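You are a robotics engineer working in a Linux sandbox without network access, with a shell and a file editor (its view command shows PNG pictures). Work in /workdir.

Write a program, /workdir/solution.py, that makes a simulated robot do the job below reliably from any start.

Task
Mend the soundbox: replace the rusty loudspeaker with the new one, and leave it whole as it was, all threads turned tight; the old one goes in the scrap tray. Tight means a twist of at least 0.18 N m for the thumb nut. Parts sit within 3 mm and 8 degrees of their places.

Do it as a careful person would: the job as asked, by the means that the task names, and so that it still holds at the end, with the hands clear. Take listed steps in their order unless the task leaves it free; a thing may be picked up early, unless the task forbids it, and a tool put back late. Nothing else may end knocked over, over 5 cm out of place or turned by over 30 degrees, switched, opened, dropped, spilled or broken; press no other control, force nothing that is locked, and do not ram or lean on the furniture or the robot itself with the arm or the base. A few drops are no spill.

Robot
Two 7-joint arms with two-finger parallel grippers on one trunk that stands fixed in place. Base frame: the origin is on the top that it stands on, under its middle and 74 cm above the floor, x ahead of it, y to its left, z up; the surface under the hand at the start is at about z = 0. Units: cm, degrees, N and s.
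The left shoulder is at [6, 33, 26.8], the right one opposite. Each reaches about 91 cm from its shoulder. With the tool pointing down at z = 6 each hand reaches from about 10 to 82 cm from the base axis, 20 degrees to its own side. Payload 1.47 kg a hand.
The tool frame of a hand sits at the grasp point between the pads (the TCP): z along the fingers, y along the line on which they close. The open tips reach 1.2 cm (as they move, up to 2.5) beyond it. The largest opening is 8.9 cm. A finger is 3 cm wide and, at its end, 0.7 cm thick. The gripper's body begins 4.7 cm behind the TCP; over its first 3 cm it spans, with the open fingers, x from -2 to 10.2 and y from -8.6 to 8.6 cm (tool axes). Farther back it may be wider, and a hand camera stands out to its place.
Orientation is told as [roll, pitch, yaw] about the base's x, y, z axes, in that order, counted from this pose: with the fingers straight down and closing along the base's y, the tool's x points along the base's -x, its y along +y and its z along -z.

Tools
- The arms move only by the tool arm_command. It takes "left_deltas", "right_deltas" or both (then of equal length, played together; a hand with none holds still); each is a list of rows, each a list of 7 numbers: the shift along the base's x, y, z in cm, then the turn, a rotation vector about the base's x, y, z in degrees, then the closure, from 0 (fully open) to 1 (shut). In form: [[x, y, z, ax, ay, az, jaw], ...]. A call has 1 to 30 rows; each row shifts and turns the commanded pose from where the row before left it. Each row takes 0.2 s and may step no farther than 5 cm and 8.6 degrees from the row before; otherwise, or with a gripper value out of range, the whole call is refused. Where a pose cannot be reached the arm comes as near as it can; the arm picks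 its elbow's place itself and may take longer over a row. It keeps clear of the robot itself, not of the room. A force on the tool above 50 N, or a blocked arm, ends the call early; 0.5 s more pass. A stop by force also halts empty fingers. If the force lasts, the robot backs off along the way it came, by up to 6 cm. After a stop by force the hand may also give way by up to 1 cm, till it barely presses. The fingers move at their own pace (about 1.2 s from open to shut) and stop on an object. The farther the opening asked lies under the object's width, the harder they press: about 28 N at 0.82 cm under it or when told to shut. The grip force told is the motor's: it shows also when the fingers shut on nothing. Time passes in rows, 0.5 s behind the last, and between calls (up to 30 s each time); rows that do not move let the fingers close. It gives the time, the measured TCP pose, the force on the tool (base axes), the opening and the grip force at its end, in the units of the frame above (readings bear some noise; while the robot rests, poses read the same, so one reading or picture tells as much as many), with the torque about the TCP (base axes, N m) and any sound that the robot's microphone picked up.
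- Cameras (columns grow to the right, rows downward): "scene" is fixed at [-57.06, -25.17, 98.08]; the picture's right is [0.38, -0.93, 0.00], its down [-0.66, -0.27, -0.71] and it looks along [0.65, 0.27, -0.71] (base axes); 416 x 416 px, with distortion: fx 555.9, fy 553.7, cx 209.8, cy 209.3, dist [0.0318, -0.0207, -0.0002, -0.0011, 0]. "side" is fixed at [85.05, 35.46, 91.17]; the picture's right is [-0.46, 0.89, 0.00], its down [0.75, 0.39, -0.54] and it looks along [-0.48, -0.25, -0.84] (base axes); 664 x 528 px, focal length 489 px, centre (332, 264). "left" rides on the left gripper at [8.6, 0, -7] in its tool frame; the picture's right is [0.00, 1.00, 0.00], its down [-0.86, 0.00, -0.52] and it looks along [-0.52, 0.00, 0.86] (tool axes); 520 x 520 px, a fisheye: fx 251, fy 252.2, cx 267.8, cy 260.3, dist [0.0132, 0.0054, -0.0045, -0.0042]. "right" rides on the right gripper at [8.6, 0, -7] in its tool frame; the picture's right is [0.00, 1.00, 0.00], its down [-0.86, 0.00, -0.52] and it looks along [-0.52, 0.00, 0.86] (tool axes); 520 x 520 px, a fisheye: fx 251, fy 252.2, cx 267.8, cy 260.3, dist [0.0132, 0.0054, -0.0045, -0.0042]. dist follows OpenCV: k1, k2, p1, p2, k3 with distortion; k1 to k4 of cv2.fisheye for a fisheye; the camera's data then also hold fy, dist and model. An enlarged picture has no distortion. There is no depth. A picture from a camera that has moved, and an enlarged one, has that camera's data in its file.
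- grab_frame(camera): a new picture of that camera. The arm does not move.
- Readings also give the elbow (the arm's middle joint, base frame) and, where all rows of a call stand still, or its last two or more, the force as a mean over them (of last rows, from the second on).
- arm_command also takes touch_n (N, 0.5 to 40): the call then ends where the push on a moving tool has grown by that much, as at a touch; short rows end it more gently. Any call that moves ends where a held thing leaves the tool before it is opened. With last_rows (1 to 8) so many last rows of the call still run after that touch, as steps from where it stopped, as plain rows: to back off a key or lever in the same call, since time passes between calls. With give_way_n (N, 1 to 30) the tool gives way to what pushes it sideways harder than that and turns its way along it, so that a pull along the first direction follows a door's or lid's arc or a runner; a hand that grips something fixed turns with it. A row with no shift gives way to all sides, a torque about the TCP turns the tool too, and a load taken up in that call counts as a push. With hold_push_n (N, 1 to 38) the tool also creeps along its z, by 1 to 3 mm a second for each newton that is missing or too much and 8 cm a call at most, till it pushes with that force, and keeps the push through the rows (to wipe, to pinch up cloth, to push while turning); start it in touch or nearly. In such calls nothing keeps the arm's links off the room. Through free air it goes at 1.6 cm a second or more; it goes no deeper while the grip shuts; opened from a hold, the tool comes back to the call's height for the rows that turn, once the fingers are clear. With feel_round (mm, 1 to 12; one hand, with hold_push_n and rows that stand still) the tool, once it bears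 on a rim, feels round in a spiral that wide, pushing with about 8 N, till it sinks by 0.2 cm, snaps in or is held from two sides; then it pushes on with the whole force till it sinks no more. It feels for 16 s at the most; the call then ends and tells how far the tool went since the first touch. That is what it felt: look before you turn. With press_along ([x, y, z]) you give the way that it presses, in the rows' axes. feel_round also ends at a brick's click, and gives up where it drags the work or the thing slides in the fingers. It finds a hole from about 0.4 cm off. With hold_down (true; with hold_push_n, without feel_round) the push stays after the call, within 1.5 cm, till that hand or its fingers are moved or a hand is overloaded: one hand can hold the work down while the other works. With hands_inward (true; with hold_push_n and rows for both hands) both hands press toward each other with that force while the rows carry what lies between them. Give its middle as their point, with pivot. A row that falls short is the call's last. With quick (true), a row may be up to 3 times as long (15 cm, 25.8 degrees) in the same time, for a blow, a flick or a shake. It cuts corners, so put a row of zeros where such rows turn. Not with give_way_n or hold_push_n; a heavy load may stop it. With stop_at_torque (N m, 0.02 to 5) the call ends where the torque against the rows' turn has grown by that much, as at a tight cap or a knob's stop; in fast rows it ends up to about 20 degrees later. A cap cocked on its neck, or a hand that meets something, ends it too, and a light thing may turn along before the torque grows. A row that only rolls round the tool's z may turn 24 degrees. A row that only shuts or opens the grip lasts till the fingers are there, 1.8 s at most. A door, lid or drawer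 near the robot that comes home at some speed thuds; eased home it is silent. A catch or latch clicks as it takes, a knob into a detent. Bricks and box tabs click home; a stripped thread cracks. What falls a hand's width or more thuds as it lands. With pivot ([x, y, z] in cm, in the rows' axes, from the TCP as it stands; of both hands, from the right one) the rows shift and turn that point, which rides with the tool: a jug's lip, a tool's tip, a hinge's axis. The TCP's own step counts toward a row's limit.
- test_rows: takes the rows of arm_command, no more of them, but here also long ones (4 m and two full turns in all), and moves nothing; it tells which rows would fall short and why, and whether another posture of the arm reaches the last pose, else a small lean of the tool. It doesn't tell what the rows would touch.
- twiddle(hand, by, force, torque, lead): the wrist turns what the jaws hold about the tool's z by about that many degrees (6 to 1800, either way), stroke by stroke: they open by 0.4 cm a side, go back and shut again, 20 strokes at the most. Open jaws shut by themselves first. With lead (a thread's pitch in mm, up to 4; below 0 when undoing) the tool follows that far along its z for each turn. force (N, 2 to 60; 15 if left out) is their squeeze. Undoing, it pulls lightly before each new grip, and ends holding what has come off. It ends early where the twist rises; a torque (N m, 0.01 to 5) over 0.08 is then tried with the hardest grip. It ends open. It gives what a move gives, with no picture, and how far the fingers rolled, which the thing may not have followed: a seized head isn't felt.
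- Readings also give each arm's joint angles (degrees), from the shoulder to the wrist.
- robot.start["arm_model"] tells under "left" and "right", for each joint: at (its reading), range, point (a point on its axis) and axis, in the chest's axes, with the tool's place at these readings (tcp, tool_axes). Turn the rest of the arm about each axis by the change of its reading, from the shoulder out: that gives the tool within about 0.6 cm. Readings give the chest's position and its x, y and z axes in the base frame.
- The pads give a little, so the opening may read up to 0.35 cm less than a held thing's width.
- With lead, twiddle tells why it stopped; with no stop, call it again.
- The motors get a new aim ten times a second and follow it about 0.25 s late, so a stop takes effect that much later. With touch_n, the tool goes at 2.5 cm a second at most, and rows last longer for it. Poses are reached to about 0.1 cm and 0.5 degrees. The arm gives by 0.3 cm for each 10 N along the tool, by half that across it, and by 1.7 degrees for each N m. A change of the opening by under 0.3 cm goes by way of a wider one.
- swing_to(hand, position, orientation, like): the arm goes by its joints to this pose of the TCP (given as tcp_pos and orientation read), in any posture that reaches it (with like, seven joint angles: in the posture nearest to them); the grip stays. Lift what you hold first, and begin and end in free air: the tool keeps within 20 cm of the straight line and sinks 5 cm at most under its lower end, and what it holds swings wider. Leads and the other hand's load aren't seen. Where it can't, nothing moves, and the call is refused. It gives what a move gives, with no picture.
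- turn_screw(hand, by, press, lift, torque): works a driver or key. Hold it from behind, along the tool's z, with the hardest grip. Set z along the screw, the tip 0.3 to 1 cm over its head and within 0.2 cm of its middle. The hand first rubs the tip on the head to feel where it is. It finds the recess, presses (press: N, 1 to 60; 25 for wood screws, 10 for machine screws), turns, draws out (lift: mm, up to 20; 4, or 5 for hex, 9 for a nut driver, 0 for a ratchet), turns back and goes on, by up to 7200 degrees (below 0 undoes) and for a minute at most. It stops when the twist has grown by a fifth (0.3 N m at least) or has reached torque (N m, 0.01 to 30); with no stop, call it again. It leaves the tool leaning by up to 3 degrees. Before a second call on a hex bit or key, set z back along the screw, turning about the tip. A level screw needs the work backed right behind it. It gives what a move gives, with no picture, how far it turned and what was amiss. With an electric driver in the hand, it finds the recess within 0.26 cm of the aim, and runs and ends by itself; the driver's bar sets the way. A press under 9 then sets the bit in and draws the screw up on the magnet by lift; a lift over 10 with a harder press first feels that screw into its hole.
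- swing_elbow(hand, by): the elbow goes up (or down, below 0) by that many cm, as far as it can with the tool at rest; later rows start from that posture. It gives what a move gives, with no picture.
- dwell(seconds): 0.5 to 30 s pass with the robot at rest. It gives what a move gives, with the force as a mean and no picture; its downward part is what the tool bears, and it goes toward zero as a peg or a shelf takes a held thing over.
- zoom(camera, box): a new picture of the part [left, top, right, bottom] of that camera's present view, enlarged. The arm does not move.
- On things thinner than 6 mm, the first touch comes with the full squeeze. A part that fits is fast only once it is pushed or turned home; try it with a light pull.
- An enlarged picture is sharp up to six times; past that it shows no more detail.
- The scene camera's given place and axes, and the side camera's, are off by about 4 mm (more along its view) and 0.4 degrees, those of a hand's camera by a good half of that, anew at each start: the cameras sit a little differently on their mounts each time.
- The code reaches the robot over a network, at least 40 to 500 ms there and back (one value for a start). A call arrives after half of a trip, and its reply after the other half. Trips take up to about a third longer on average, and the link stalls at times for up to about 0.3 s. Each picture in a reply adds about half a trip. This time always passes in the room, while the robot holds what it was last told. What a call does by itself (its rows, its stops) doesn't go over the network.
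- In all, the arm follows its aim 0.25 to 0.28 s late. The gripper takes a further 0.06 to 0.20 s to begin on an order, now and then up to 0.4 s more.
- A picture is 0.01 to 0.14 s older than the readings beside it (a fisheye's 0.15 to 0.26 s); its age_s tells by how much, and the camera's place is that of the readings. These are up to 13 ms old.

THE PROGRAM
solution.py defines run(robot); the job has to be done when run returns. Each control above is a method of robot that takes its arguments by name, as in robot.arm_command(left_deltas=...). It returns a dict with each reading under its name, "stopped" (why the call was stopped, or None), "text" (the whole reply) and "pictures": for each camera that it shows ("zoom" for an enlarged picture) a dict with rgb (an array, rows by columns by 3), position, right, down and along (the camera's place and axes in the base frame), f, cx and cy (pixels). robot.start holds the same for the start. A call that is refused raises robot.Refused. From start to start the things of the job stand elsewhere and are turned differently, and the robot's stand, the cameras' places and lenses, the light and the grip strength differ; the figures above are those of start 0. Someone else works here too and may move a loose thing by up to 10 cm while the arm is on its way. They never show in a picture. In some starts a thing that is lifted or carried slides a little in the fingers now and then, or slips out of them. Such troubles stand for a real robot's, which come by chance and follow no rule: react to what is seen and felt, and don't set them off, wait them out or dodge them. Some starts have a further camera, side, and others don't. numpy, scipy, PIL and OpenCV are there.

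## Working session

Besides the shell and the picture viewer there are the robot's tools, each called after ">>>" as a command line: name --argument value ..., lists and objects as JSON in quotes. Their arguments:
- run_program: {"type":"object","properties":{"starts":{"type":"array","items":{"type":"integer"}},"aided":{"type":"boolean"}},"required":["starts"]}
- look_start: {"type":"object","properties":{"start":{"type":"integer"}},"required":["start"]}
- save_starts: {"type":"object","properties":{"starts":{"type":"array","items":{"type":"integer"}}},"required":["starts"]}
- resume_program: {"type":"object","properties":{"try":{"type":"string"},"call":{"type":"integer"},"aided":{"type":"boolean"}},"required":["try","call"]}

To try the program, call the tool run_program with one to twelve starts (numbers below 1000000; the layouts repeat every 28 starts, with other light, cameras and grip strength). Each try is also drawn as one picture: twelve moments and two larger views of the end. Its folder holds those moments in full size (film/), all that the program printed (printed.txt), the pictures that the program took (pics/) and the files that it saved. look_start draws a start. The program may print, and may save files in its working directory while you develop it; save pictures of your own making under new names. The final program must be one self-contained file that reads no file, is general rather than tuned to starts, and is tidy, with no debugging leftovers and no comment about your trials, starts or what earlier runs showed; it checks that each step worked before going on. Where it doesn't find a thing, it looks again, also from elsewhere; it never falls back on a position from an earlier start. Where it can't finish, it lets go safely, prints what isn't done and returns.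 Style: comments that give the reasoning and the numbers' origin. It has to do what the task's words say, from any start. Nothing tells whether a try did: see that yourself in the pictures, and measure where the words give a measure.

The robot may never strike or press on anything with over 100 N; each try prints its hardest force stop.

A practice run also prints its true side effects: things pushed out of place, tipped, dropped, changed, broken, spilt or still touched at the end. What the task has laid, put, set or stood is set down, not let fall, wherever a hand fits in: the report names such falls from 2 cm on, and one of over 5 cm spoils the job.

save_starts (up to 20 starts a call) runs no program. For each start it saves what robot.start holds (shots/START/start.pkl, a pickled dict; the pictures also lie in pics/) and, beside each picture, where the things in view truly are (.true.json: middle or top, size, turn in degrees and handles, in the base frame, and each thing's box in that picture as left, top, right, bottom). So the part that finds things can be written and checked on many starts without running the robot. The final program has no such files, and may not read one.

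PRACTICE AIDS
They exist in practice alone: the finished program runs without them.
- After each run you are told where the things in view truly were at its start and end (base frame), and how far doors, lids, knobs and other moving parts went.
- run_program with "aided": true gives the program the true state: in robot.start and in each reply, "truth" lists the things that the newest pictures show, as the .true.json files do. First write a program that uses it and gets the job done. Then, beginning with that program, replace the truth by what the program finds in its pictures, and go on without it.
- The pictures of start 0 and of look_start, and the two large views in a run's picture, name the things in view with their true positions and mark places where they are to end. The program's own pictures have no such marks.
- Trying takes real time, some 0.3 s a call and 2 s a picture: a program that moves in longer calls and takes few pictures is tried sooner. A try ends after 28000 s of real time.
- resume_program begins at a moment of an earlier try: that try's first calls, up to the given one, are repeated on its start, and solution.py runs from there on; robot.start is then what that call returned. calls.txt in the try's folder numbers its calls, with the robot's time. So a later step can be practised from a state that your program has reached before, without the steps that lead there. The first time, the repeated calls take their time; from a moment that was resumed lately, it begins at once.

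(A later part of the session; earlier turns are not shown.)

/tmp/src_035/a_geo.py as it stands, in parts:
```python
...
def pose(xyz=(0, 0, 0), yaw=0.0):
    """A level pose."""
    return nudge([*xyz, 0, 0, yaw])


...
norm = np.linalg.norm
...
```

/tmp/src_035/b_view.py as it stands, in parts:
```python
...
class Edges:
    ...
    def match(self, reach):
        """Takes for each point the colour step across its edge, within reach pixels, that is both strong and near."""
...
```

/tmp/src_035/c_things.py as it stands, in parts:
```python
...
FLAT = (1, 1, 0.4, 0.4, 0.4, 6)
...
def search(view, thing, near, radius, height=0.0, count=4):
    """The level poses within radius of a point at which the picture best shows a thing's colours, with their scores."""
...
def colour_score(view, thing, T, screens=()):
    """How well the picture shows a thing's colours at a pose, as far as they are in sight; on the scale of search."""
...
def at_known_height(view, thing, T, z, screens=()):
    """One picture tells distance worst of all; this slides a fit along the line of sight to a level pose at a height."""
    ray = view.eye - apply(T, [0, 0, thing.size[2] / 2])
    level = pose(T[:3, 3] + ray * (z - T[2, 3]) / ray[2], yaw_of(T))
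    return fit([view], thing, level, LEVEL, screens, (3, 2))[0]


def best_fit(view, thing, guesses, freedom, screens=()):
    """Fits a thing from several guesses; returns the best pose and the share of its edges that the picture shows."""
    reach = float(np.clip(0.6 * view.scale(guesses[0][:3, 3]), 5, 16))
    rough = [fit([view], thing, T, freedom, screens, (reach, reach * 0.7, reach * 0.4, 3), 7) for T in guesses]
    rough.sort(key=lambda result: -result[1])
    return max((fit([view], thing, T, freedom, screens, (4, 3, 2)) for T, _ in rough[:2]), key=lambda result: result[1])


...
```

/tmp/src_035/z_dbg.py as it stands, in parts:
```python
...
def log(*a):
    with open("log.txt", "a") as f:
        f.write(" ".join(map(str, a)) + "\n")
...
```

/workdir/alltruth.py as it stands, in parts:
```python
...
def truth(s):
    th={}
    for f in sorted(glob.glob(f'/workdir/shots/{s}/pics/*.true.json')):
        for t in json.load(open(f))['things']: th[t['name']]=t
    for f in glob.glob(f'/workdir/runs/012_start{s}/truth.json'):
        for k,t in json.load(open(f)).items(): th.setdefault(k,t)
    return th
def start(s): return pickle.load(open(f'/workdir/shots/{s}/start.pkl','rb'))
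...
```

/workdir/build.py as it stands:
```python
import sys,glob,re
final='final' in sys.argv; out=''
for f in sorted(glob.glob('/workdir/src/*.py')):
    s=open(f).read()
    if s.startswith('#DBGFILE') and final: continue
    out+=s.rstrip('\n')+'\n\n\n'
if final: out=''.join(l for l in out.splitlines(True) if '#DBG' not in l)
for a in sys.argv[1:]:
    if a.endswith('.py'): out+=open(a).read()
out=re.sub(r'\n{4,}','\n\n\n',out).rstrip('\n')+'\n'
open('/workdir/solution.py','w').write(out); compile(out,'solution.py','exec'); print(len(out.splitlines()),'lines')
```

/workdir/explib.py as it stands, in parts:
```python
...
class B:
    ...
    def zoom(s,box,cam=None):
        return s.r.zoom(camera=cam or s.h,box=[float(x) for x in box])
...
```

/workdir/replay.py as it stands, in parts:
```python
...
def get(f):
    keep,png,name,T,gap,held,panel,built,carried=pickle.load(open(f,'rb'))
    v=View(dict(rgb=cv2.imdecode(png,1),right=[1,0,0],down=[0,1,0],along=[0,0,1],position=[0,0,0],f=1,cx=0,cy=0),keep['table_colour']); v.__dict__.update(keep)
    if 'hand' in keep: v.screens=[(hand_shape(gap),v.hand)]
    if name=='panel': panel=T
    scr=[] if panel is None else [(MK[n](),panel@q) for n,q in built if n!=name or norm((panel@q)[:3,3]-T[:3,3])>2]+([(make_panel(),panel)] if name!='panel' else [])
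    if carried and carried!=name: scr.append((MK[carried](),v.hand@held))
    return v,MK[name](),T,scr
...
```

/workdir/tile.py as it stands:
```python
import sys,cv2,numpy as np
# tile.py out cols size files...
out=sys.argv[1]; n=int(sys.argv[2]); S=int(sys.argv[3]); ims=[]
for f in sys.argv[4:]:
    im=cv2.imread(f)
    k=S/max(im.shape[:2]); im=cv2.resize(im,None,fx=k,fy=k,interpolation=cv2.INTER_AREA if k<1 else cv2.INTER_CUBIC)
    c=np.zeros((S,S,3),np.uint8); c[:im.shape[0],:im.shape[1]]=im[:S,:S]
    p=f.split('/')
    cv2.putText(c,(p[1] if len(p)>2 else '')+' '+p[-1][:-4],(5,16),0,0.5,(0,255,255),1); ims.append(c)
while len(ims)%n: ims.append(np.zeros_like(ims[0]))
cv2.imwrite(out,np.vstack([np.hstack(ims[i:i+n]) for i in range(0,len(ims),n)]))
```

```bash
cd /workdir; grep -n -E " (42[0-9]|43[0-2]|51[0-4]|12[0-5])\.[0-9] ?s?" runs/035_start87/calls.txt | cut -c1-150 | head -24; head -3 runs/035_start87/calls.txt | cut -c1-200; python3 - <<'EOF'
import glob,re
for d in sorted(glob.glob('/workdir/runs/035_*')):
    L=open(d+'/log.txt').read().split('\n'); out=[]
    for a,b in zip(L,L[1:]):
        if "'touch_n': 2}" in b:
            z=[float(re.search(r'\[(\S+) (\S+) (\S+)\]',x)[3]) for x in (a,b)]
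            out.append(f"{z[1]-z[0]:.2f}"+('' if 'stopped' in b else 'F'))
    print(d[-7:],*out)
EOF
```

```text
49:49 120.5 s twiddle
50:50 122.2 s arm_command
51:51 123.6 s arm_command
52:52 124.8 s arm_command
115:115 424.4 s twiddle
116:116 426.0 s arm_command
117:117 428.4 s arm_command
118:118 430.6 s arm_command
127:127 511.3 s arm_command
128:128 512.5 s arm_command
129:129 513.7 s arm_command
1 1.5 s arm_command
2 3.1 s swing_to
3 4.8 s arm_command
tart100 0.00 0.00 0.00 0.00 0.00 0.00 0.02 0.23 0.59F 0.00 0.00 0.00 0.00 0.00 0.00 0.10 0.63F
tart103 0.00 0.00 0.00 0.00 0.00 0.00 0.47F 0.00 0.00 0.00 0.00 0.00 0.00 0.10 0.71F
tart104 0.00 0.00 0.00 0.00 0.00 0.62F 0.00 0.00 0.00 0.00 0.00 0.55F
start84 0.00 0.00 0.00 0.00 0.00 0.60F 0.00 0.00 0.00 0.00 0.00 0.63F
start85 0.00 0.00 0.00 0.00 0.00 0.00 0.53F 0.00 0.00 0.00 0.00 0.00 0.58F
start86 0.00 0.00 0.00 0.00 0.00 0.00 0.01 0.68F 0.00 0.00 0.00 0.00 -0.01 0.00 0.30 0.35 0.58F
start87 0.00 0.00 0.00 0.00 0.00 0.00 0.52 0.00 0.01 0.00 0.00 0.00 0.00 0.00 0.00 0.00 0.00 0.00 0.54F 0.00 0.00 0.00 0.00 0.00 0.00 0.04 0.54F
start88 0.00 0.00 0.00 0.00 0.00 0.00 0.60F 0.00 0.00 0.00 0.00 0.00 0.00 0.59F
start89 0.00 0.00 0.00 0.00 0.00 0.00 0.12 0.60F 0.00 0.00 0.00 0.00 0.00 0.00 0.65F
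start90 0.00 0.00 0.00 0.00 0.00 0.00 0.60F 0.00 0.00 0.00 0.00 0.00 0.00 0.60F
start91 0.00 0.00 0.00 0.00 0.00 0.00 0.42 0.00 0.00 0.00 0.00 0.60F 0.01 0.00 0.00 0.00 0.00 0.09 0.04 0.57F
start95 0.00 0.00 0.00 0.00 0.00 0.00 0.22 0.63F 0.00 0.00 0.00 0.00 0.00 0.00 0.63F
```

```bash
cd /workdir; cat > run_x.py <<'EOF'

def run(robot):
    z0 = robot.start["left_tcp_pos"][2]
    for i in range(10):
        r = robot.arm_command(left_deltas=[[0, 0, 0.12, 0, 0, 0, 1]] + [[0, 0, 0, 0, 0, 0, 1]] * 5)
        print(round(r["left_tcp_pos"][2] - z0, 2), r["left_wrist_force"], r["left_finger_gap"], r["stopped"] or "")
    p = robot.zoom(camera="left", box=[200, 260, 340, 400])
EOF
python3 build.py run_x.py
```

```text
1574 lines
```

>>> resume_program --try "035_start87" --call 50

```text
start 87: the program ran to its end; ended at 144 s after 11 calls; force stops 0; side effects: pod nut0 is still touched; picture: runs/036_start87/film.png
truly, at the start (base frame, cm): speaker panel middle [26.2, 18.1, 4.5], turned -83.0 degrees; new loudspeaker middle [56.2, 24.2, 2.0], turned -22.0 degrees; rear cover middle [26.2, 18.1, 5.7], turned -83.0 degrees; thumb nut middle [25.5, 24.0, 8.0], turned -83.0 degrees; thumb nut middle [26.9, 12.3, 8.0], turned -83.0 degrees; pod scrap top [16.3, -9.4, 0.4], turned -145.0 degrees; leaflet middle [50.7, -9.2, 13.3], turned -131.0 degrees; scrap tray middle [16.3, -9.4, 1.5], turned -145.0 degrees; spares board middle [56.3, 36.2, 0.8], turned -124.0 degrees
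truly, at the end (base frame, cm): speaker panel middle [26.2, 18.3, 5.1], turned -83.0 degrees; new loudspeaker middle [56.2, 24.2, 2.0], turned -22.0 degrees; rear cover middle [26.1, 18.3, 6.3], turned -83.0 degrees; thumb nut middle [25.5, 24.0, 8.9], turned -84.0 degrees; thumb nut middle [26.9, 12.3, 8.3], turned -83.0 degrees; pod scrap top [16.3, -9.4, 0.4], turned -145.0 degrees; spares board middle [56.3, 36.2, 0.8], turned -124.0 degrees; scrap tray middle [16.3, -9.4, 1.5], turned -145.0 degrees; leaflet middle [50.7, -9.2, 13.3], turned -131.0 degrees
0.0 [2.0, -1.2, -2.7] 2.6 
0.01 [-1.2, -0.9, -4.7] 2.6 
0.08 [-0.1, -1.5, -8.6] 2.6 
0.26 [0.5, -2.4, -11.4] 2.6 
0.31 [-0.1, -1.1, -11.7] 2.6 
0.48 [-0.2, -1.1, -12.3] 2.6 
0.63 [1.1, -1.8, -11.7] 2.6 
0.66 [0.7, -1.5, -11.7] 2.6 
0.79 [0.0, -1.9, -13.0] 2.6 
0.91 [0.3, -1.5, -12.8] 2.6
```

>>> resume_program --try "035_start87" --call 116

```text
start 87: the program ran to its end; ended at 447 s after 11 calls; force stops 0; side effects: pod nut0 is still touched; picture: runs/037_start87/film.png
truly, at the start (base frame, cm): speaker panel middle [26.2, 18.1, 4.5], turned -83.0 degrees; new loudspeaker middle [56.2, 24.2, 2.0], turned -22.0 degrees; rear cover middle [26.2, 18.1, 5.7], turned -83.0 degrees; thumb nut middle [25.5, 24.0, 8.0], turned -83.0 degrees; thumb nut middle [26.9, 12.3, 8.0], turned -83.0 degrees; pod scrap top [16.3, -9.4, 0.4], turned -145.0 degrees; leaflet middle [50.7, -9.2, 13.3], turned -131.0 degrees; scrap tray middle [16.3, -9.4, 1.5], turned -145.0 degrees; spares board middle [56.3, 36.2, 0.8], turned -124.0 degrees
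truly, at the end (base frame, cm): speaker panel middle [26.1, 18.2, 4.5], turned -83.0 degrees; new loudspeaker middle [56.2, 24.2, 2.0], turned -22.0 degrees; clamp strap middle [26.1, 18.2, 6.5], turned -82.0 degrees; rear cover middle [26.1, 18.2, 5.8], turned -82.0 degrees; thumb nut middle [25.3, 24.1, 9.6], turned -87.0 degrees; thumb nut middle [26.9, 12.3, 8.0], turned -83.0 degrees; pod scrap top [16.3, -9.4, 0.4], turned -145.0 degrees; spares board middle [56.3, 36.2, 0.8], turned -124.0 degrees; scrap tray middle [16.3, -9.4, 1.5], turned -145.0 degrees; leaflet middle [50.7, -9.2, 13.3], turned -131.0 degrees
0.09 [-0.2, 0.8, -0.8] 2.6 
0.19 [-0.5, 0.6, 0.1] 2.6 
0.36 [-0.4, 0.0, -0.3] 2.6 
0.37 [-0.1, -0.4, 0.0] 2.6 
0.58 [2.2, 0.1, -1.0] 2.6 
0.67 [0.5, -0.2, -1.1] 2.6 
0.84 [0.7, -0.4, -0.2] 2.6 
0.91 [-0.4, -0.8, -0.5] 2.6 
1.05 [0.3, -0.9, -0.7] 2.6 
1.14 [-1.2, -0.6, -0.2] 2.6
```

>>> resume_program --try "035_start87" --call 127

```text
start 87: the program ran to its end; ended at 532 s after 11 calls; force stops 0; side effects: pod nut0 is still touched; picture: runs/038_start87/film.png
truly, at the start (base frame, cm): speaker panel middle [26.2, 18.1, 4.5], turned -83.0 degrees; new loudspeaker middle [56.2, 24.2, 2.0], turned -22.0 degrees; rear cover middle [26.2, 18.1, 5.7], turned -83.0 degrees; thumb nut middle [25.5, 24.0, 8.0], turned -83.0 degrees; thumb nut middle [26.9, 12.3, 8.0], turned -83.0 degrees; pod scrap top [16.3, -9.4, 0.4], turned -145.0 degrees; leaflet middle [50.7, -9.2, 13.3], turned -131.0 degrees; scrap tray middle [16.3, -9.4, 1.5], turned -145.0 degrees; spares board middle [56.3, 36.2, 0.8], turned -124.0 degrees
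truly, at the end (base frame, cm): speaker panel middle [26.1, 18.2, 4.5], turned -82.0 degrees; new loudspeaker middle [56.2, 24.2, 2.0], turned -22.0 degrees; clamp strap middle [26.1, 18.2, 6.5], turned -82.0 degrees; rear cover middle [26.1, 18.2, 5.8], turned -82.0 degrees; thumb nut middle [25.3, 24.1, 9.8], turned -85.0 degrees; thumb nut middle [26.9, 12.3, 8.0], turned -82.0 degrees; pod scrap top [16.3, -9.4, 0.4], turned -145.0 degrees; spares board middle [56.3, 36.2, 0.8], turned -124.0 degrees; scrap tray middle [16.3, -9.4, 1.5], turned -145.0 degrees; leaflet middle [50.7, -9.2, 13.3], turned -131.0 degrees
0.2 [-0.2, 0.8, -0.8] 2.6 
0.29 [-0.2, -0.5, -0.8] 2.6 
0.37 [-0.6, 0.1, -0.3] 2.6 
0.47 [-0.1, -0.4, 0.0] 2.6 
0.65 [0.3, 0.0, -0.7] 2.6 
0.8 [-0.6, 0.2, -0.5] 2.6 
0.89 [-0.5, 1.3, -0.7] 2.6 
0.97 [-0.4, -0.1, -0.6] 2.6 
1.17 [-0.1, -0.2, -0.4] 2.6 
1.26 [0.0, -0.8, -0.1] 2.6
```

```bash
cd /workdir; cl() { cut -c1-175 | sed 's/stopped in row/SR/; s/the force on the tool changed.*//'; }; echo == 103; sed -n '1,62p' runs/035_start103/log.txt | grep -v "WALL" | cl
```

```text
== 103
STEP find the panel
2 l arm 5  [43.18 47.20 39.04] [0.0, 0.0, 0.0] F [0.4, -0.4, 1.3] gap 8.91 e -7 j 40 147  
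4 l swi 0  [40.37 46.09 39.06] [0.0, 0.0, -39.2] F [-0.3, -1.4, 0.3] gap 8.91 e -1 j 6 118  
6 r arm 6  [45.63 7.61 39.10] [0.0, 0.0, 0.0] F [0.2, 0.6, 0.2] gap 8.88 e -1 j 6 -133  
7 r swi 0  [43.50 5.43 39.06] [-0.1, 0.0, -14.5] F [0.4, -0.8, -0.2] gap 8.88 e -1 j 5 -119  
   fit 1  panel [22.94 17.13 0.08] yaw 25.7 tilt 0.1 edges 0.52 col 0.84
   fit 2  panel [22.93 17.12 0.06] yaw 25.7 tilt 0.1 edges 0.54 col 0.84
   fit 3  new loudspeaker [46.33 29.74 1.44] yaw 97.8 tilt 7.2 edges 0.95 col 0.92
   fit 4  scrap tray [13.83 -13.08 0.02] yaw 117.5 tilt 0.0 edges 0.45 col 0.61
   fit 5  scrap tray [10.64 -14.05 -0.12] yaw 27.5 tilt 0.1 edges 0.75 col 0.64
   fit 6  panel [20.86 18.01 0.22] yaw 25.5 tilt 0.0 edges 0.29 col 0.86
   fit 7  panel [21.96 16.45 -0.23] yaw 24.9 tilt 0.0 edges 0.78 col 0.83
20 r arm 20  [42.34 -12.01 48.06] [-0.1, 0.0, -149.8] F [-0.7, 0.7, -0.5] gap 8.88 e 0 j -4 0  
41 l arm 20 {'touch_n': 10} [18.55 13.98 28.91] [0.2, 0.0, -141.4] F [0.4, -0.1, 0.9] gap 8.91 e -17 j 25 68  
   fit 8  panel [21.74 16.95 0.46] yaw 25.7 tilt 0.2 edges 0.99 col 0.86
48 l arm 7 {'touch_n': 10} [18.38 14.48 16.13] [0.2, 0.0, -141.4] F [-0.3, -0.4, -0.6] gap 8.91 e -16 j 34 67  
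   fit 9  panel [21.58 16.96 0.19] yaw 25.7 tilt 0.2 edges 0.62 col 0.86
   fit 10  panel [21.80 16.98 0.48] yaw 25.7 tilt 0.1 edges 0.84 col 0.86
52 l arm 3 {'touch_n': 10} [18.61 14.40 16.01] [-0.2, 0.3, -140.4] F [0.8, 0.8, -0.9] gap 8.91 e -16 j 35 68  
   fit 11  panel [21.93 16.72 -0.32] yaw 25.7 tilt 0.0 edges 0.34 col 0.83
   fit 12  panel [19.26 15.83 0.20] yaw 25.7 tilt 0.1 edges 0.31 col 0.74
   fit 13  panel [19.50 15.56 -0.33] yaw 25.7 tilt 0.0 edges 0.31 col 0.77
   fit 14  panel [22.42 16.41 0.10] yaw 25.5 tilt 0.0 edges 0.61 col 0.82
   fit 15  panel [23.38 16.73 -0.00] yaw 24.0 tilt 0.0 edges 0.33 col 0.76
   fit 16  panel [22.08 16.47 -0.32] yaw 24.9 tilt 0.0 edges 0.85 col 0.83
60 l arm 3 {'touch_n': 10} [18.63 14.00 15.98] [-0.1, -0.4, -141.4] F [-0.7, -0.1, 0.1] gap 8.91 e -16 j 35 67  
   fit 17  panel [21.44 16.96 0.08] yaw 25.7 tilt 0.2 edges 0.58 col 0.86
   fit 18  panel [19.25 15.79 0.48] yaw 25.7 tilt 0.1 edges 0.38 col 0.77
   fit 19  panel [19.25 15.79 0.48] yaw 25.7 tilt 0.1 edges 0.39 col 0.77
   fit 20  panel [22.06 17.17 0.12] yaw 25.6 tilt 0.0 edges 0.66 col 0.86
SETBACK the panel could not be measured
67 l arm 10  [18.71 14.08 38.85] [0.0, -0.4, -141.4] F [0.4, 1.0, 1.2] gap 8.91 e -15 j 20 69  
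69 l swi 0  [19.96 12.24 38.81] [0.0, 0.0, -141.4] F [0.3, 0.5, -1.2] gap 8.91 e -1 j 2 93  
70 r swi 0  [39.71 -13.55 48.07] [-0.1, 0.1, -149.7] F [-0.6, 0.1, -0.3] gap 8.88 e 0 j -3 0  
   fit 21  panel [21.74 16.98 0.43] yaw 25.7 tilt 0.1 edges 1.00 col 0.86
   fit 22  new loudspeaker [14.95 13.81 -0.72] yaw 115.6 tilt 3.0 edges 0.53 col 0.67
   fit 23  scrap tray [10.50 -13.22 0.37] yaw 27.6 tilt 0.1 edges 0.98 col 0.99
   fit 24  new loudspeaker [46.69 29.70 1.17] yaw 97.6 tilt 7.2 edges 0.92 col 0.97
77 r arm 3  [42.41 -11.95 47.85] [-0.1, 0.0, -149.7] F [-0.6, -0.2, -0.3] gap 8.88 e 0 j -3 0  
83 l arm 6 {'touch_n': 10} [18.72 14.43 28.89] [0.0, 0.0, -140.4] F [-0.5, -0.1, 0.1] gap 8.91 e -1 j 2 93  
   fit 25  panel [21.76 16.96 0.45] yaw 25.7 tilt 0.2 edges 0.99 col 0.86
91 l arm 7 {'touch_n': 10} [18.42 14.52 16.11] [0.0, 0.0, -140.9] F [0.5, -0.6, -0.6] gap 8.91 e -2 j 4 92  
   fit 26  panel [21.60 16.97 0.23] yaw 25.7 tilt 0.2 edges 0.57 col 0.86
   fit 27  panel [21.79 16.99 0.50] yaw 25.7 tilt 0.1 edges 0.90 col 0.86
94 l arm 3 {'touch_n': 10} [18.68 14.37 15.96] [0.0, 0.0, -140.4] F [1.0, 0.2, 0.5] gap 8.91 e -2 j 4 93  
   fit 28  panel [21.62 16.97 0.18] yaw 25.7 tilt 0.2 edges 0.38 col 0.86
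   fit 29  panel [21.78 16.97 0.48] yaw 25.7 tilt 0.1 edges 0.81 col 0.86
98 l arm 3 {'touch_n': 10} [18.51 14.52 15.99] [0.0, 0.0, -140.5] F [0.1, 0.1, 0.3] gap 8.91 e -2 j 4 93  
   fit 30  panel [21.60 16.97 0.25] yaw 25.7 tilt 0.2 edges 0.50 col 0.86
   fit 31  panel [22.13 16.84 -0.35] yaw 25.7 tilt 0.0 edges 0.63 col 0.77
SETBACK the panel could not be measured
103 l arm 10  [18.50 14.57 39.16] [0.1, 0.0, -140.4] F [0.2, -0.4, -0.4] gap 8.91 e -1 j 2 93  
104 l swi 0  [20.06 12.31 39.16] [0.0, 0.0, -140.4] F [0.1, -0.3, 0.1] gap 8.91 e -2 j 2 93  
105 r swi 0  [39.79 -13.44 47.86] [-0.1, 0.1, -149.7] F [-0.6, -0.2, 0.5] gap 8.88 e 0 j -3 0  
```

```bash
cd /workdir; cl() { cut -c1-175 | sed 's/stopped in row/SR/; s/the force on the tool changed.*//'; }; echo == 84; awk '/STEP scrap/{f=1} /STEP fit the new/{f=0} f' runs/035_start84/log.txt | grep -v WALL | sed -n '13,60p' | cl;  echo == 95; awk '/STEP fit the rear/{f=1} /STEP fit the thumb/{f=0} f' runs/035_start95/log.txt | grep -v WALL | sed -n '9,40p' | cl
```

```text
== 84
777 l arm 1  [38.14 12.72 7.04] [-0.2, -0.3, 77.0] F [1.2, -0.5, 0.3] gap 3.6 e 0 j -7 -70  
781 l arm 4 {'touch_n': 15} [38.14 12.72 15.87] [-0.3, -0.3, 77.0] F [0.1, 0.6, -1.1] gap 3.6 e 1 j -6 -69  
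   fit 37 held rusty loudspeaker [38.13 12.69 11.62] yaw 77.2 tilt 0.1 edges 0.93 col 0.00
   held [-0.04 0.02 -4.25 0.22 0.20 0.17]
782 l arm 1  [38.18 12.63 16.79] [-0.3, -0.3, 77.0] F [0.8, 0.0, -0.6] gap 3.6 e 0 j -6 -69  
785 l arm 11  [23.21 -7.00 16.74] [-0.1, 0.0, 17.2] F [-1.1, 0.4, -1.1] gap 3.6 e 0 j 6 -96  
   fit 38  scrap tray [16.82 -9.11 -0.05] yaw 18.8 tilt 0.0 edges 0.62 col 0.87
787 l arm 5  [16.56 -8.97 15.74] [0.0, 0.0, 18.6] F [0.6, 0.7, -1.0] gap 3.6 e 0 j 11 -86  
   fit 39 held rusty loudspeaker [16.47 -8.99 11.50] yaw 18.8 tilt 0.3 edges 0.85 col 0.00
   held [-0.08 0.02 -4.24 0.30 0.00 0.18]
793 l arm 23 {'touch_n': 4} [17.04 -9.14 5.99] [-0.4, -0.3, 18.6] F [0.4, 0.4, 2.2] gap 3.6 e 1 j 11 -83 SR 23 (left hand): 
SETBACK something is in the way under the rusty loudspeaker
794 l arm 4  [16.97 -9.06 15.61] [-0.4, -0.4, 18.6] F [-0.7, -1.0, -1.3] gap 3.6 e 0 j 13 -86  
795 l arm 1  [16.94 -9.15 16.86] [-0.4, -0.4, 18.6] F [-0.2, -0.3, -1.3] gap 3.6 e 0 j 13 -86  
797 l arm 4  [22.68 -7.14 16.70] [-0.6, 0.0, 18.6] F [-0.6, 0.6, -2.0] gap 3.6 e 0 j 9 -94  
   fit 40  scrap tray [16.24 -9.28 -0.06] yaw 18.8 tilt 0.0 edges 0.65 col 0.87
799 l arm 5  [16.20 -9.20 15.82] [-0.2, 0.1, 18.6] F [-0.3, 1.6, -0.9] gap 3.6 e 0 j 14 -86  
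   fit 41 held rusty loudspeaker [16.57 -9.06 11.62] yaw 19.0 tilt 11.6 edges 0.96 col 0.00
   held [0.41 0.03 -4.20 0.50 -11.83 0.40]
805 l arm 25 {'touch_n': 4} [16.79 -9.23 5.86] [-0.4, 11.8, 18.4] F [-1.0, 0.2, 1.0] gap 3.6 e 1 j 12 -104 SR 25 (left hand): 
SETBACK something is in the way under the rusty loudspeaker
807 l arm 5  [16.76 -9.22 17.16] [-0.4, 11.9, 18.4] F [-0.6, 0.8, -1.6] gap 3.6 e 0 j 13 -101  
808 l arm 1  [16.80 -9.24 18.07] [-0.4, 11.9, 18.4] F [-0.7, -0.9, -0.7] gap 3.6 e 0 j 13 -100  
809 l arm 4  [22.30 -7.39 18.09] [-0.5, 11.8, 18.4] F [0.1, 0.0, -0.9] gap 3.6 e 0 j 9 -107  
   fit 42  scrap tray [15.66 -9.50 -0.03] yaw 18.9 tilt 0.0 edges 0.85 col 0.93
811 l arm 5  [16.01 -9.30 17.02] [-0.5, 11.8, 18.4] F [0.1, -0.6, -0.5] gap 3.6 e -1 j 14 -100  
   fit 43 held rusty loudspeaker [15.97 -9.32 12.86] yaw 19.2 tilt 11.2 edges 0.96 col 0.00
   held [0.82 0.03 -4.08 0.44 -23.14 0.74]
818 l arm 27 {'touch_n': 4} [16.46 -9.06 5.30] [-0.9, 22.7, 17.8] F [-0.1, -0.1, -0.2] gap 3.6 e 0 j 13 -122  
820 l arm 12 {'touch_n': 2.5} [16.47 -9.24 4.43] [-0.5, 23.4, 17.9] F [0.4, 0.2, 1.0] gap 3.6 e 0 j 10 -123 SR 11 (left hand): 
822 l arm 1  [16.47 -9.24 4.42] [-0.5, 23.4, 17.9] F [-0.3, 0.9, 0.5] gap 5.21 e 0 j 10 -123  
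823 l arm 5  [16.45 -9.22 14.50] [-0.6, 23.3, 17.9] F [-1.1, 0.4, 0.4] gap 5.21 e 0 j 10 -115  
   fit 44  rusty loudspeaker [15.64 -9.54 0.43] yaw 18.7 tilt 0.3 edges 0.91 col 0.97
825 l arm 3  [16.46 -9.09 21.50] [-0.6, 23.3, 18.0] F [0.4, -1.3, -0.2] gap 5.21 e -1 j 10 -110  
   fit 45  scrap tray [15.08 -9.60 -0.10] yaw 18.8 tilt 0.0 edges 0.72 col 0.98
== 95
1124 l arm 1  [44.60 59.62 7.55] [0.0, -18.0, 155.1] F [0.8, -0.5, 0.1] gap 1.6 e -11 j -55 -65  
1130 l arm 6 {'touch_n': 15} [44.66 59.64 21.32] [0.0, -18.0, 155.1] F [0.0, -0.1, -1.4] gap 1.6 e -7 j -65 -60  
   fit 61 held rear cover [44.02 59.94 13.68] yaw -24.9 tilt 0.1 edges 0.93 col 0.00
   held [-1.68 -0.00 -7.48 -27.92 0.04 -177.75]
1135 l arm 17  [22.71 20.26 20.89] [-0.3, -17.9, -166.1] F [0.1, -0.5, -0.3] gap 1.6 e 8 j -20 50  
   fit 62 held rear cover [22.14 20.15 12.69] yaw 13.7 tilt 1.5 edges 0.91 col 0.00
   held [-1.98 0.01 -7.98 30.35 -0.25 177.40]
   fit 63  panel [22.68 20.30 -0.07] yaw 13.7 tilt 0.1 edges 0.85 col 0.85
1140 l arm 19 {'touch_n': 5} [23.57 20.65 13.45] [0.0, -19.8, -166.2] F [0.0, -0.8, 2.3] gap 1.6 e 8 j -26 44  
1142 l arm 2  [23.37 20.56 13.17] [-0.1, -19.1, -166.7] F [-2.3, 0.0, 1.6] gap 1.6 e 8 j -26 44  
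1142 l arm 1  [23.40 20.52 13.18] [-0.3, -19.2, -166.5] F [-2.6, -0.4, 2.5] gap 1.6 e 8 j -26 44  
1143 l arm 1  [23.43 20.48 13.18] [-0.4, -19.3, -166.2] F [-3.4, 1.1, 1.5] gap 1.6 e 8 j -26 44  
1144 l arm 1  [23.47 20.53 13.24] [0.0, -19.8, -166.3] F [-3.5, -0.2, 1.4] gap 1.6 e 8 j -26 44  
1145 l arm 10 {'touch_n': 3} [23.46 20.52 13.23] [0.0, -19.7, -166.3] F [-0.9, 0.1, 0.6] gap 1.6 e 8 j -26 44 SR 2 (left hand): 
   AIM rear cover [0.00 0.00] off [0.10 -0.03 0.23 0.19 -0.28 0.05] True
1146 l arm 1  [23.57 20.50 14.17] [0.0, -19.6, -166.3] F [-0.9, -0.9, -0.7] gap 1.6 e 8 j -25 44  
   fit 64 held rear cover [22.51 20.23 6.06] yaw 13.6 tilt 3.1 edges 0.89 col 0.00
   held [-1.69 0.01 -8.01 -25.81 0.21 -178.14]
   fit 65  panel [22.12 20.17 -0.05] yaw 13.7 tilt 0.0 edges 0.77 col 0.85
1148 l arm 5 {'touch_n': 5} [22.74 20.31 13.18] [-0.2, -16.4, -166.1] F [0.2, 0.1, -0.7] gap 1.6 e 8 j -22 47  
1150 l arm 2  [22.79 20.25 13.24] [-0.2, -16.3, -166.6] F [1.1, -0.2, -1.0] gap 1.6 e 7 j -22 47  
1150 l arm 1  [22.68 20.32 13.17] [0.0, -16.6, -166.4] F [0.7, -0.6, -0.9] gap 1.6 e 7 j -22 47  
1151 l arm 1  [22.66 20.31 13.26] [0.0, -16.5, -166.4] F [-0.6, 0.3, -1.2] gap 1.6 e 8 j -22 47  
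1152 l arm 1  [22.82 20.35 13.23] [0.0, -16.5, -166.4] F [0.1, -0.6, -1.5] gap 1.6 e 8 j -22 46  
1153 l arm 1  [22.81 20.35 13.22] [0.0, -16.5, -166.4] F [0.5, 0.3, -1.5] gap 1.6 e 8 j -22 46  
1154 l arm 1  [22.81 20.35 13.22] [0.0, -16.5, -166.4] F [0.0, 0.1, -0.3] gap 1.6 e 8 j -22 46  
1154 l arm 1  [22.75 20.39 13.19] [-0.6, -16.5, -166.2] F [0.3, 0.3, -1.0] gap 1.6 e 7 j -22 47  
1155 l arm 1  [22.74 20.40 13.17] [-0.5, -16.6, -166.2] F [-1.0, -0.1, -0.5] gap 1.6 e 7 j -22 47  
1156 l arm 1  [22.74 20.27 13.19] [0.1, -16.5, -166.4] F [0.4, 0.5, -0.4] gap 1.6 e 8 j -22 47  
1159 l arm 10 {'touch_n': 3} [22.69 20.22 12.44] [0.1, -16.4, -166.3] F [-0.8, 0.6, 0.1] gap 1.6 e 7 j -22 46  
   AIM rear cover [0.00 0.00] off [-0.06 0.10 -0.52 0.24 0.09 -0.00] False
1160 l arm 4 {'touch_n': 7} [22.80 20.40 11.48] [-0.2, -16.6, -166.2] F [-2.4, -2.8, -0.6] gap 1.6 e 8 j -23 46  
```

```bash
cd /workdir; grep -h "scrap tray" runs/035_start84/log.txt runs/035_start85/log.txt runs/035_start90/log.txt | grep fit | cut -c1-110; python3 tile.py /tmp/t.png 3 480 runs/035_start84/fit0{38,40,42,45}.jpg $(for n in $(grep "scrap tray" runs/035_start84/log.txt | grep fit | head -2 | awk '{printf "%03d\n",$2}'); do echo runs/035_start84/fit$n.jpg; done)
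```

```text
   fit 3  scrap tray [84.35 35.35 0.00] yaw 38.0 tilt 0.0 edges 0.02 col 0.50
   fit 4  scrap tray [17.34 -8.78 0.01] yaw 17.2 tilt 0.0 edges 0.79 col 0.85
   fit 38  scrap tray [16.82 -9.11 -0.05] yaw 18.8 tilt 0.0 edges 0.62 col 0.87
   fit 40  scrap tray [16.24 -9.28 -0.06] yaw 18.8 tilt 0.0 edges 0.65 col 0.87
   fit 42  scrap tray [15.66 -9.50 -0.03] yaw 18.9 tilt 0.0 edges 0.85 col 0.93
   fit 45  scrap tray [15.08 -9.60 -0.10] yaw 18.8 tilt 0.0 edges 0.72 col 0.98
   fit 3  scrap tray [14.70 -11.04 -0.02] yaw 19.7 tilt 0.0 edges 0.72 col 0.82
   fit 37  scrap tray [14.87 -10.00 -0.40] yaw 19.7 tilt 0.0 edges 0.79 col 0.98
   fit 40  scrap tray [14.41 -9.96 -0.11] yaw 19.7 tilt 0.0 edges 0.83 col 0.98
   fit 3  scrap tray [18.43 -9.30 -0.24] yaw 25.2 tilt 0.4 edges 0.99 col 0.85
   fit 37  scrap tray [18.92 -8.43 -0.40] yaw 25.2 tilt 0.1 edges 0.86 col 0.98
   fit 40  scrap tray [19.26 -8.13 -0.08] yaw 25.3 tilt 0.0 edges 0.92 col 0.98
```

View /tmp/t.png

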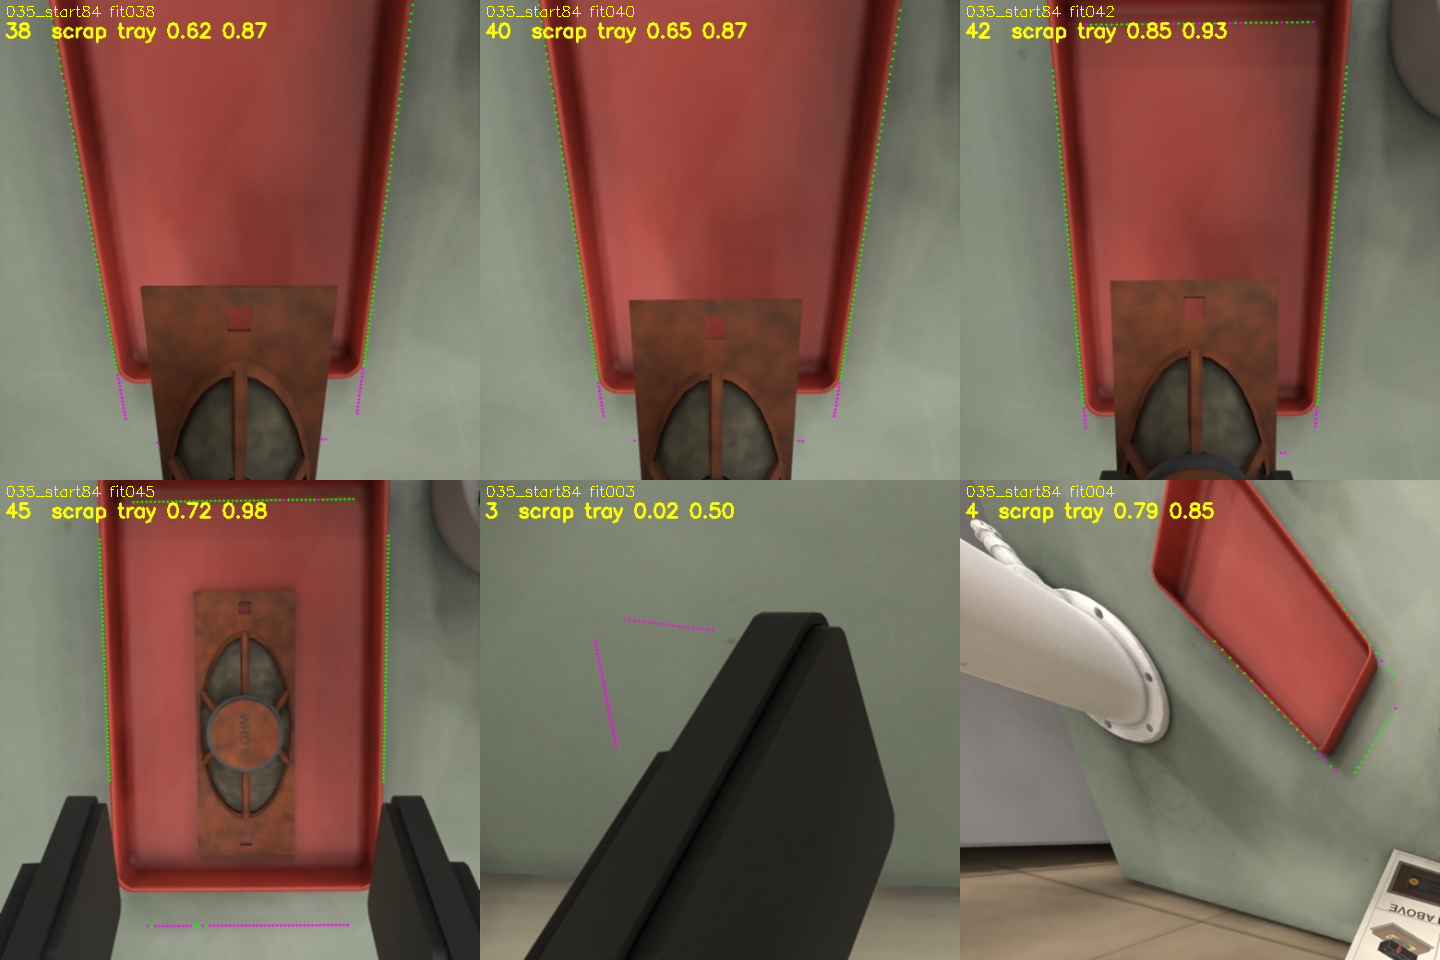

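```bash
cd /workdir; ls runs/035_start84 | grep -v "^fit"; cat fits.py; cat replay.py | head -40; cat dev.py | head -30; ls shots | tr '\n' ' '; cat alltruth.py | head -20
```

```text
calls.txt
film
film.png
log.txt
pics
printed.txt
solution.py
import sys,glob,cv2
from dev import sheet
run=sys.argv[1]; fs=[f'runs/{run}/fit{int(n):03d}.jpg' if ':' not in n else f'runs/{run.split("_")[0]}_start{n.split(":")[0]}/fit{int(n.split(":")[1]):03d}.jpg' for n in sys.argv[2:]]
sheet([cv2.imread(f) for f in fs],min(4,len(fs)),440 if len(fs)>3 else 600)
from dev import *
import pickle
g=lib('a','b','c'); globals().update(g)
MK={'panel':make_panel,'scrap tray':make_tray,'rear cover':make_cover,'clamp strap':make_strap,'thumb nut':make_nut,'new loudspeaker':lambda:make_speaker('new loudspeaker','brass'),'rusty loudspeaker':lambda:make_speaker('rusty loudspeaker','rust')}
def get(f):
    keep,png,name,T,gap,held,panel,built,carried=pickle.load(open(f,'rb'))
    v=View(dict(rgb=cv2.imdecode(png,1),right=[1,0,0],down=[0,1,0],along=[0,0,1],position=[0,0,0],f=1,cx=0,cy=0),keep['table_colour']); v.__dict__.update(keep)
    if 'hand' in keep: v.screens=[(hand_shape(gap),v.hand)]
    if name=='panel': panel=T
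    scr=[] if panel is None else [(MK[n](),panel@q) for n,q in built if n!=name or norm((panel@q)[:3,3]-T[:3,3])>2]+([(make_panel(),panel)] if name!='panel' else [])
    if carried and carried!=name: scr.append((MK[carried](),v.hand@held))
    return v,MK[name](),T,scr
if __name__=='__main__':
    for d in sys.argv[1:]:
        o=[]
        for f in sorted(glob.glob(f'runs/{d}/fit*.pkl')):
            v,t,T,scr=get(f)
            T2,e=best_fit(v,t,[T@pose((x,y,0)) for x,y in [(0,0),(.6,0),(-.6,0),(0,.6),(0,-.6)]],LOOSE if t.width else FLAT,scr)
            o.append(f"{f[-6:-4]}{t.name[0]}:{e:.2f},z{T2[2,3]:.1f}")
        print(d,' '.join(o))
import sys,glob,json,numpy as np,cv2
def lib(*names):
    g={'PIXEL_SHIFT':0.0}
    for f in sorted(glob.glob('/workdir/src/*.py')):
        if not names or f.split('/')[-1][0] in names: exec(compile(open(f).read(),f,'exec'),g)
    return g
def load(f):
    f=glob.glob(f)[0] if '*' in f else f
    p=json.load(open(f[:-4]+'.json')); p['rgb']=cv2.imread(f)[:,:,::-1].copy(); return p
def draw(g,view,items,k=2,crop=None,match=False):
    im=cv2.resize(view.rgb[:,:,::-1].astype('u1'),None,fx=k,fy=k,interpolation=cv2.INTER_CUBIC)
    for it in items:
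        shape,T=it[:2]; scr=[(s,t) for s,t,*_ in items if s is not shape]
        e=g['Edges'](view,shape,T,scr)
        if not len(e.points): continue
        e.match(2)
        for p,m,o in zip(e.pixels,e.matched,e.offset):
            q=(p+.5)*k-.5; cv2.circle(im,(int(q[0]*8),int(q[1]*8)),8,(0,255,0) if m and abs(o)<1.2 else (255,0,255),-1,cv2.LINE_AA,3)
    return im
def sheet(ims,cols,size=None,out='/workdir/v/a.png'):
    if size: ims=[cv2.resize(i,None,fx=size/max(i.shape[:2]),fy=size/max(i.shape[:2]),interpolation=cv2.INTER_AREA) for i in ims]
    h=max(i.shape[0] for i in ims);w=max(i.shape[1] for i in ims)
    ims=[np.pad(i,((0,h-i.shape[0]),(0,w-i.shape[1]),(0,0))) for i in ims]
    while len(ims)%cols: ims.append(np.zeros_like(ims[0]))
    cv2.imwrite(out,np.vstack([np.hstack(ims[i:i+cols]) for i in range(0,len(ims),cols)]))
0 1 10 11 12 13 14 15 16 17 18 19 2 20 21 22 23 24 25 26 27 3 4 5 6 7 8 9 import json,glob,pickle,numpy as np
def truth(s):
    th={}
    for f in sorted(glob.glob(f'/workdir/shots/{s}/pics/*.true.json')):
        for t in json.load(open(f))['things']: th[t['name']]=t
    for f in glob.glob(f'/workdir/runs/012_start{s}/truth.json'):
        for k,t in json.load(open(f)).items(): th.setdefault(k,t)
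    return th
def start(s): return pickle.load(open(f'/workdir/shots/{s}/start.pkl','rb'))
if __name__=='__main__':
    sizes={}
    for s in range(28):
        th=truth(s)
        for k,t in th.items(): sizes.setdefault(k,set()).add(tuple(t['size']))
        g=lambda k:(f"{th[k]['centre'][0]:.0f},{th[k]['centre'][1]:.0f}/{th[k]['yaw']:.0f}" if k in th else '-')
        o=''
        if 'leaflet' in th:
            L=th['leaflet'];a=np.radians(L['yaw']);n=np.array([np.sin(a),-np.cos(a)]);u=np.array([np.cos(a),np.sin(a)]);c=np.array(L['centre'][:2])
            for k in('speaker panel','new loudspeaker','scrap tray'):
                if k in th: d=np.array(th[k]['centre'][:2])-c; o+=f" ({d@u:.0f},{d@n-9.65:.0f})"
```

```bash
cd /workdir; cat > t_tray.py <<'EOF'
from replay import *
import re, alltruth
from multiprocessing import Pool
def cases():
    for d in sorted(glob.glob('runs/0[23][15]_start*')):
        if d[5:8] not in ('025','031','035'): continue
        s=int(d.split('start')[1]); th=alltruth.truth(s%28); t=th.get('scrap tray') or th.get('pod scrap')
        for l in open(d+'/log.txt'):
            m=re.match(r'\s+fit (\d+)\s+scrap tray',l)
            if m: yield f'{d}/fit{int(m[1]):03d}.pkl', pose([*t['centre'][:2],0],t['yaw'])
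SH=eval(sys.argv[1])
def one(c):
    f,true=c; v,t,T,scr=get(f); out=[]
    if norm(T[:2,3]-true[:2,3])>8: return None
    for off in (0,1.2,-1.2,2.5,-2.5,4,-4):
        G=true@pose((off,.4,0),1.5)
        F,e=best_fit(v,t,[G@pose(x) for x in SH],FLAT,scr); col=colour_score(v,t,F,scr)
        ok=e>=.62 and e+col>=1.3
        if ok: F=at_known_height(v,t,F,0,scr)
        out.append((ok,norm(F[:2,3]-true[:2,3]),e,col))
    return f,out
if __name__=='__main__':
    R=[r for r in Pool().map(one,list(cases())) if r]
    A=np.array([r[1] for r in R],float); print(len(R))
    print('right',((A[...,0]>0)&(A[...,1]<1.1)).sum(0),'wrong',((A[...,0]>0)&(A[...,1]>=1.1)).sum(0),'rejected',(A[...,0]==0).sum(0))
    if len(sys.argv)>2:
        for (f,_),a in zip(R,A):
            if ((a[:,0]>0)&(a[:,1]>=1.1)).any() or not a[0,0]: print(f[5:],' '.join(f"{'+' if x[0] else '-'}{x[1]:.1f}/{x[2]:.2f}/{x[3]:.2f}" for x in a))
EOF
nproc; time OMP_NUM_THREADS=1 python3 t_tray.py "[(0,0,0),(.6,0,0),(-.6,0,0),(0,.6,0),(0,-.6,0)]"
```

```text
2Traceback (most recent call last):
  File "/workdir/t_tray.py", line 23, in <module>
    R=[r for r in Pool().map(one,list(cases())) if r]
                                 ~~~~^^^^^^^^^
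  File "/workdir/t_tray.py", line 10, in cases
    if m: yield f'{d}/fit{int(m[1]):03d}.pkl', pose([*t['centre'][:2],0],t['yaw'])
                                                      ~^^^^^^^^^^
KeyError: 'centre'

real	0m0.718s
user	0m0.528s
sys	0m0.104s
```

```bash
cd /workdir; python3 -c "
import alltruth
print(alltruth.truth(0).get('pod scrap'))
for s in range(28):
    th=alltruth.truth(s); print(s,[k for k in th if 'scrap' in k],end=';')"; sed -i "s/t\['centre'\]\[:2\]/t.get('centre',t.get('top'))[:2]/" t_tray.py; time OMP_NUM_THREADS=1 python3 t_tray.py "[(0,0,0),(.6,0,0),(-.6,0,0),(0,.6,0),(0,-.6,0)]"
```

```text
{'name': 'pod scrap', 'top': [13.4, -10.3, 0.4], 'size': [19.4, 12.4], 'yaw': -161.0}
0 ['pod scrap', 'scrap tray'];1 ['pod scrap', 'scrap tray'];2 ['pod scrap', 'scrap tray'];3 ['pod scrap', 'scrap tray'];4 ['pod scrap', 'scrap tray'];5 ['pod scrap', 'scrap tray'];6 ['pod scrap', 'scrap tray'];7 ['pod scrap'];8 ['pod scrap', 'scrap tray'];9 ['pod scrap', 'scrap tray'];10 ['pod scrap', 'scrap tray'];11 ['pod scrap', 'scrap tray'];12 ['pod scrap', 'scrap tray'];13 ['pod scrap', 'scrap tray'];14 ['pod scrap', 'scrap tray'];15 ['pod scrap', 'scrap tray'];16 ['pod scrap', 'scrap tray'];17 ['pod scrap', 'scrap tray'];18 ['pod scrap', 'scrap tray'];19 ['pod scrap'];20 ['pod scrap', 'scrap tray'];21 ['pod scrap', 'scrap tray'];22 ['pod scrap', 'scrap tray'];23 ['pod scrap', 'scrap tray'];24 ['pod scrap'];25 ['pod scrap', 'scrap tray'];26 ['pod scrap'];27 ['pod scrap', 'scrap tray'];134
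right [133  91  88   0   0   0   0] wrong [ 1 29 42 77 98 67 56] rejected [ 0 14  4 57 36 67 78]
real	0m43.337s
user	1m24.452s
sys	0m0.685s
```

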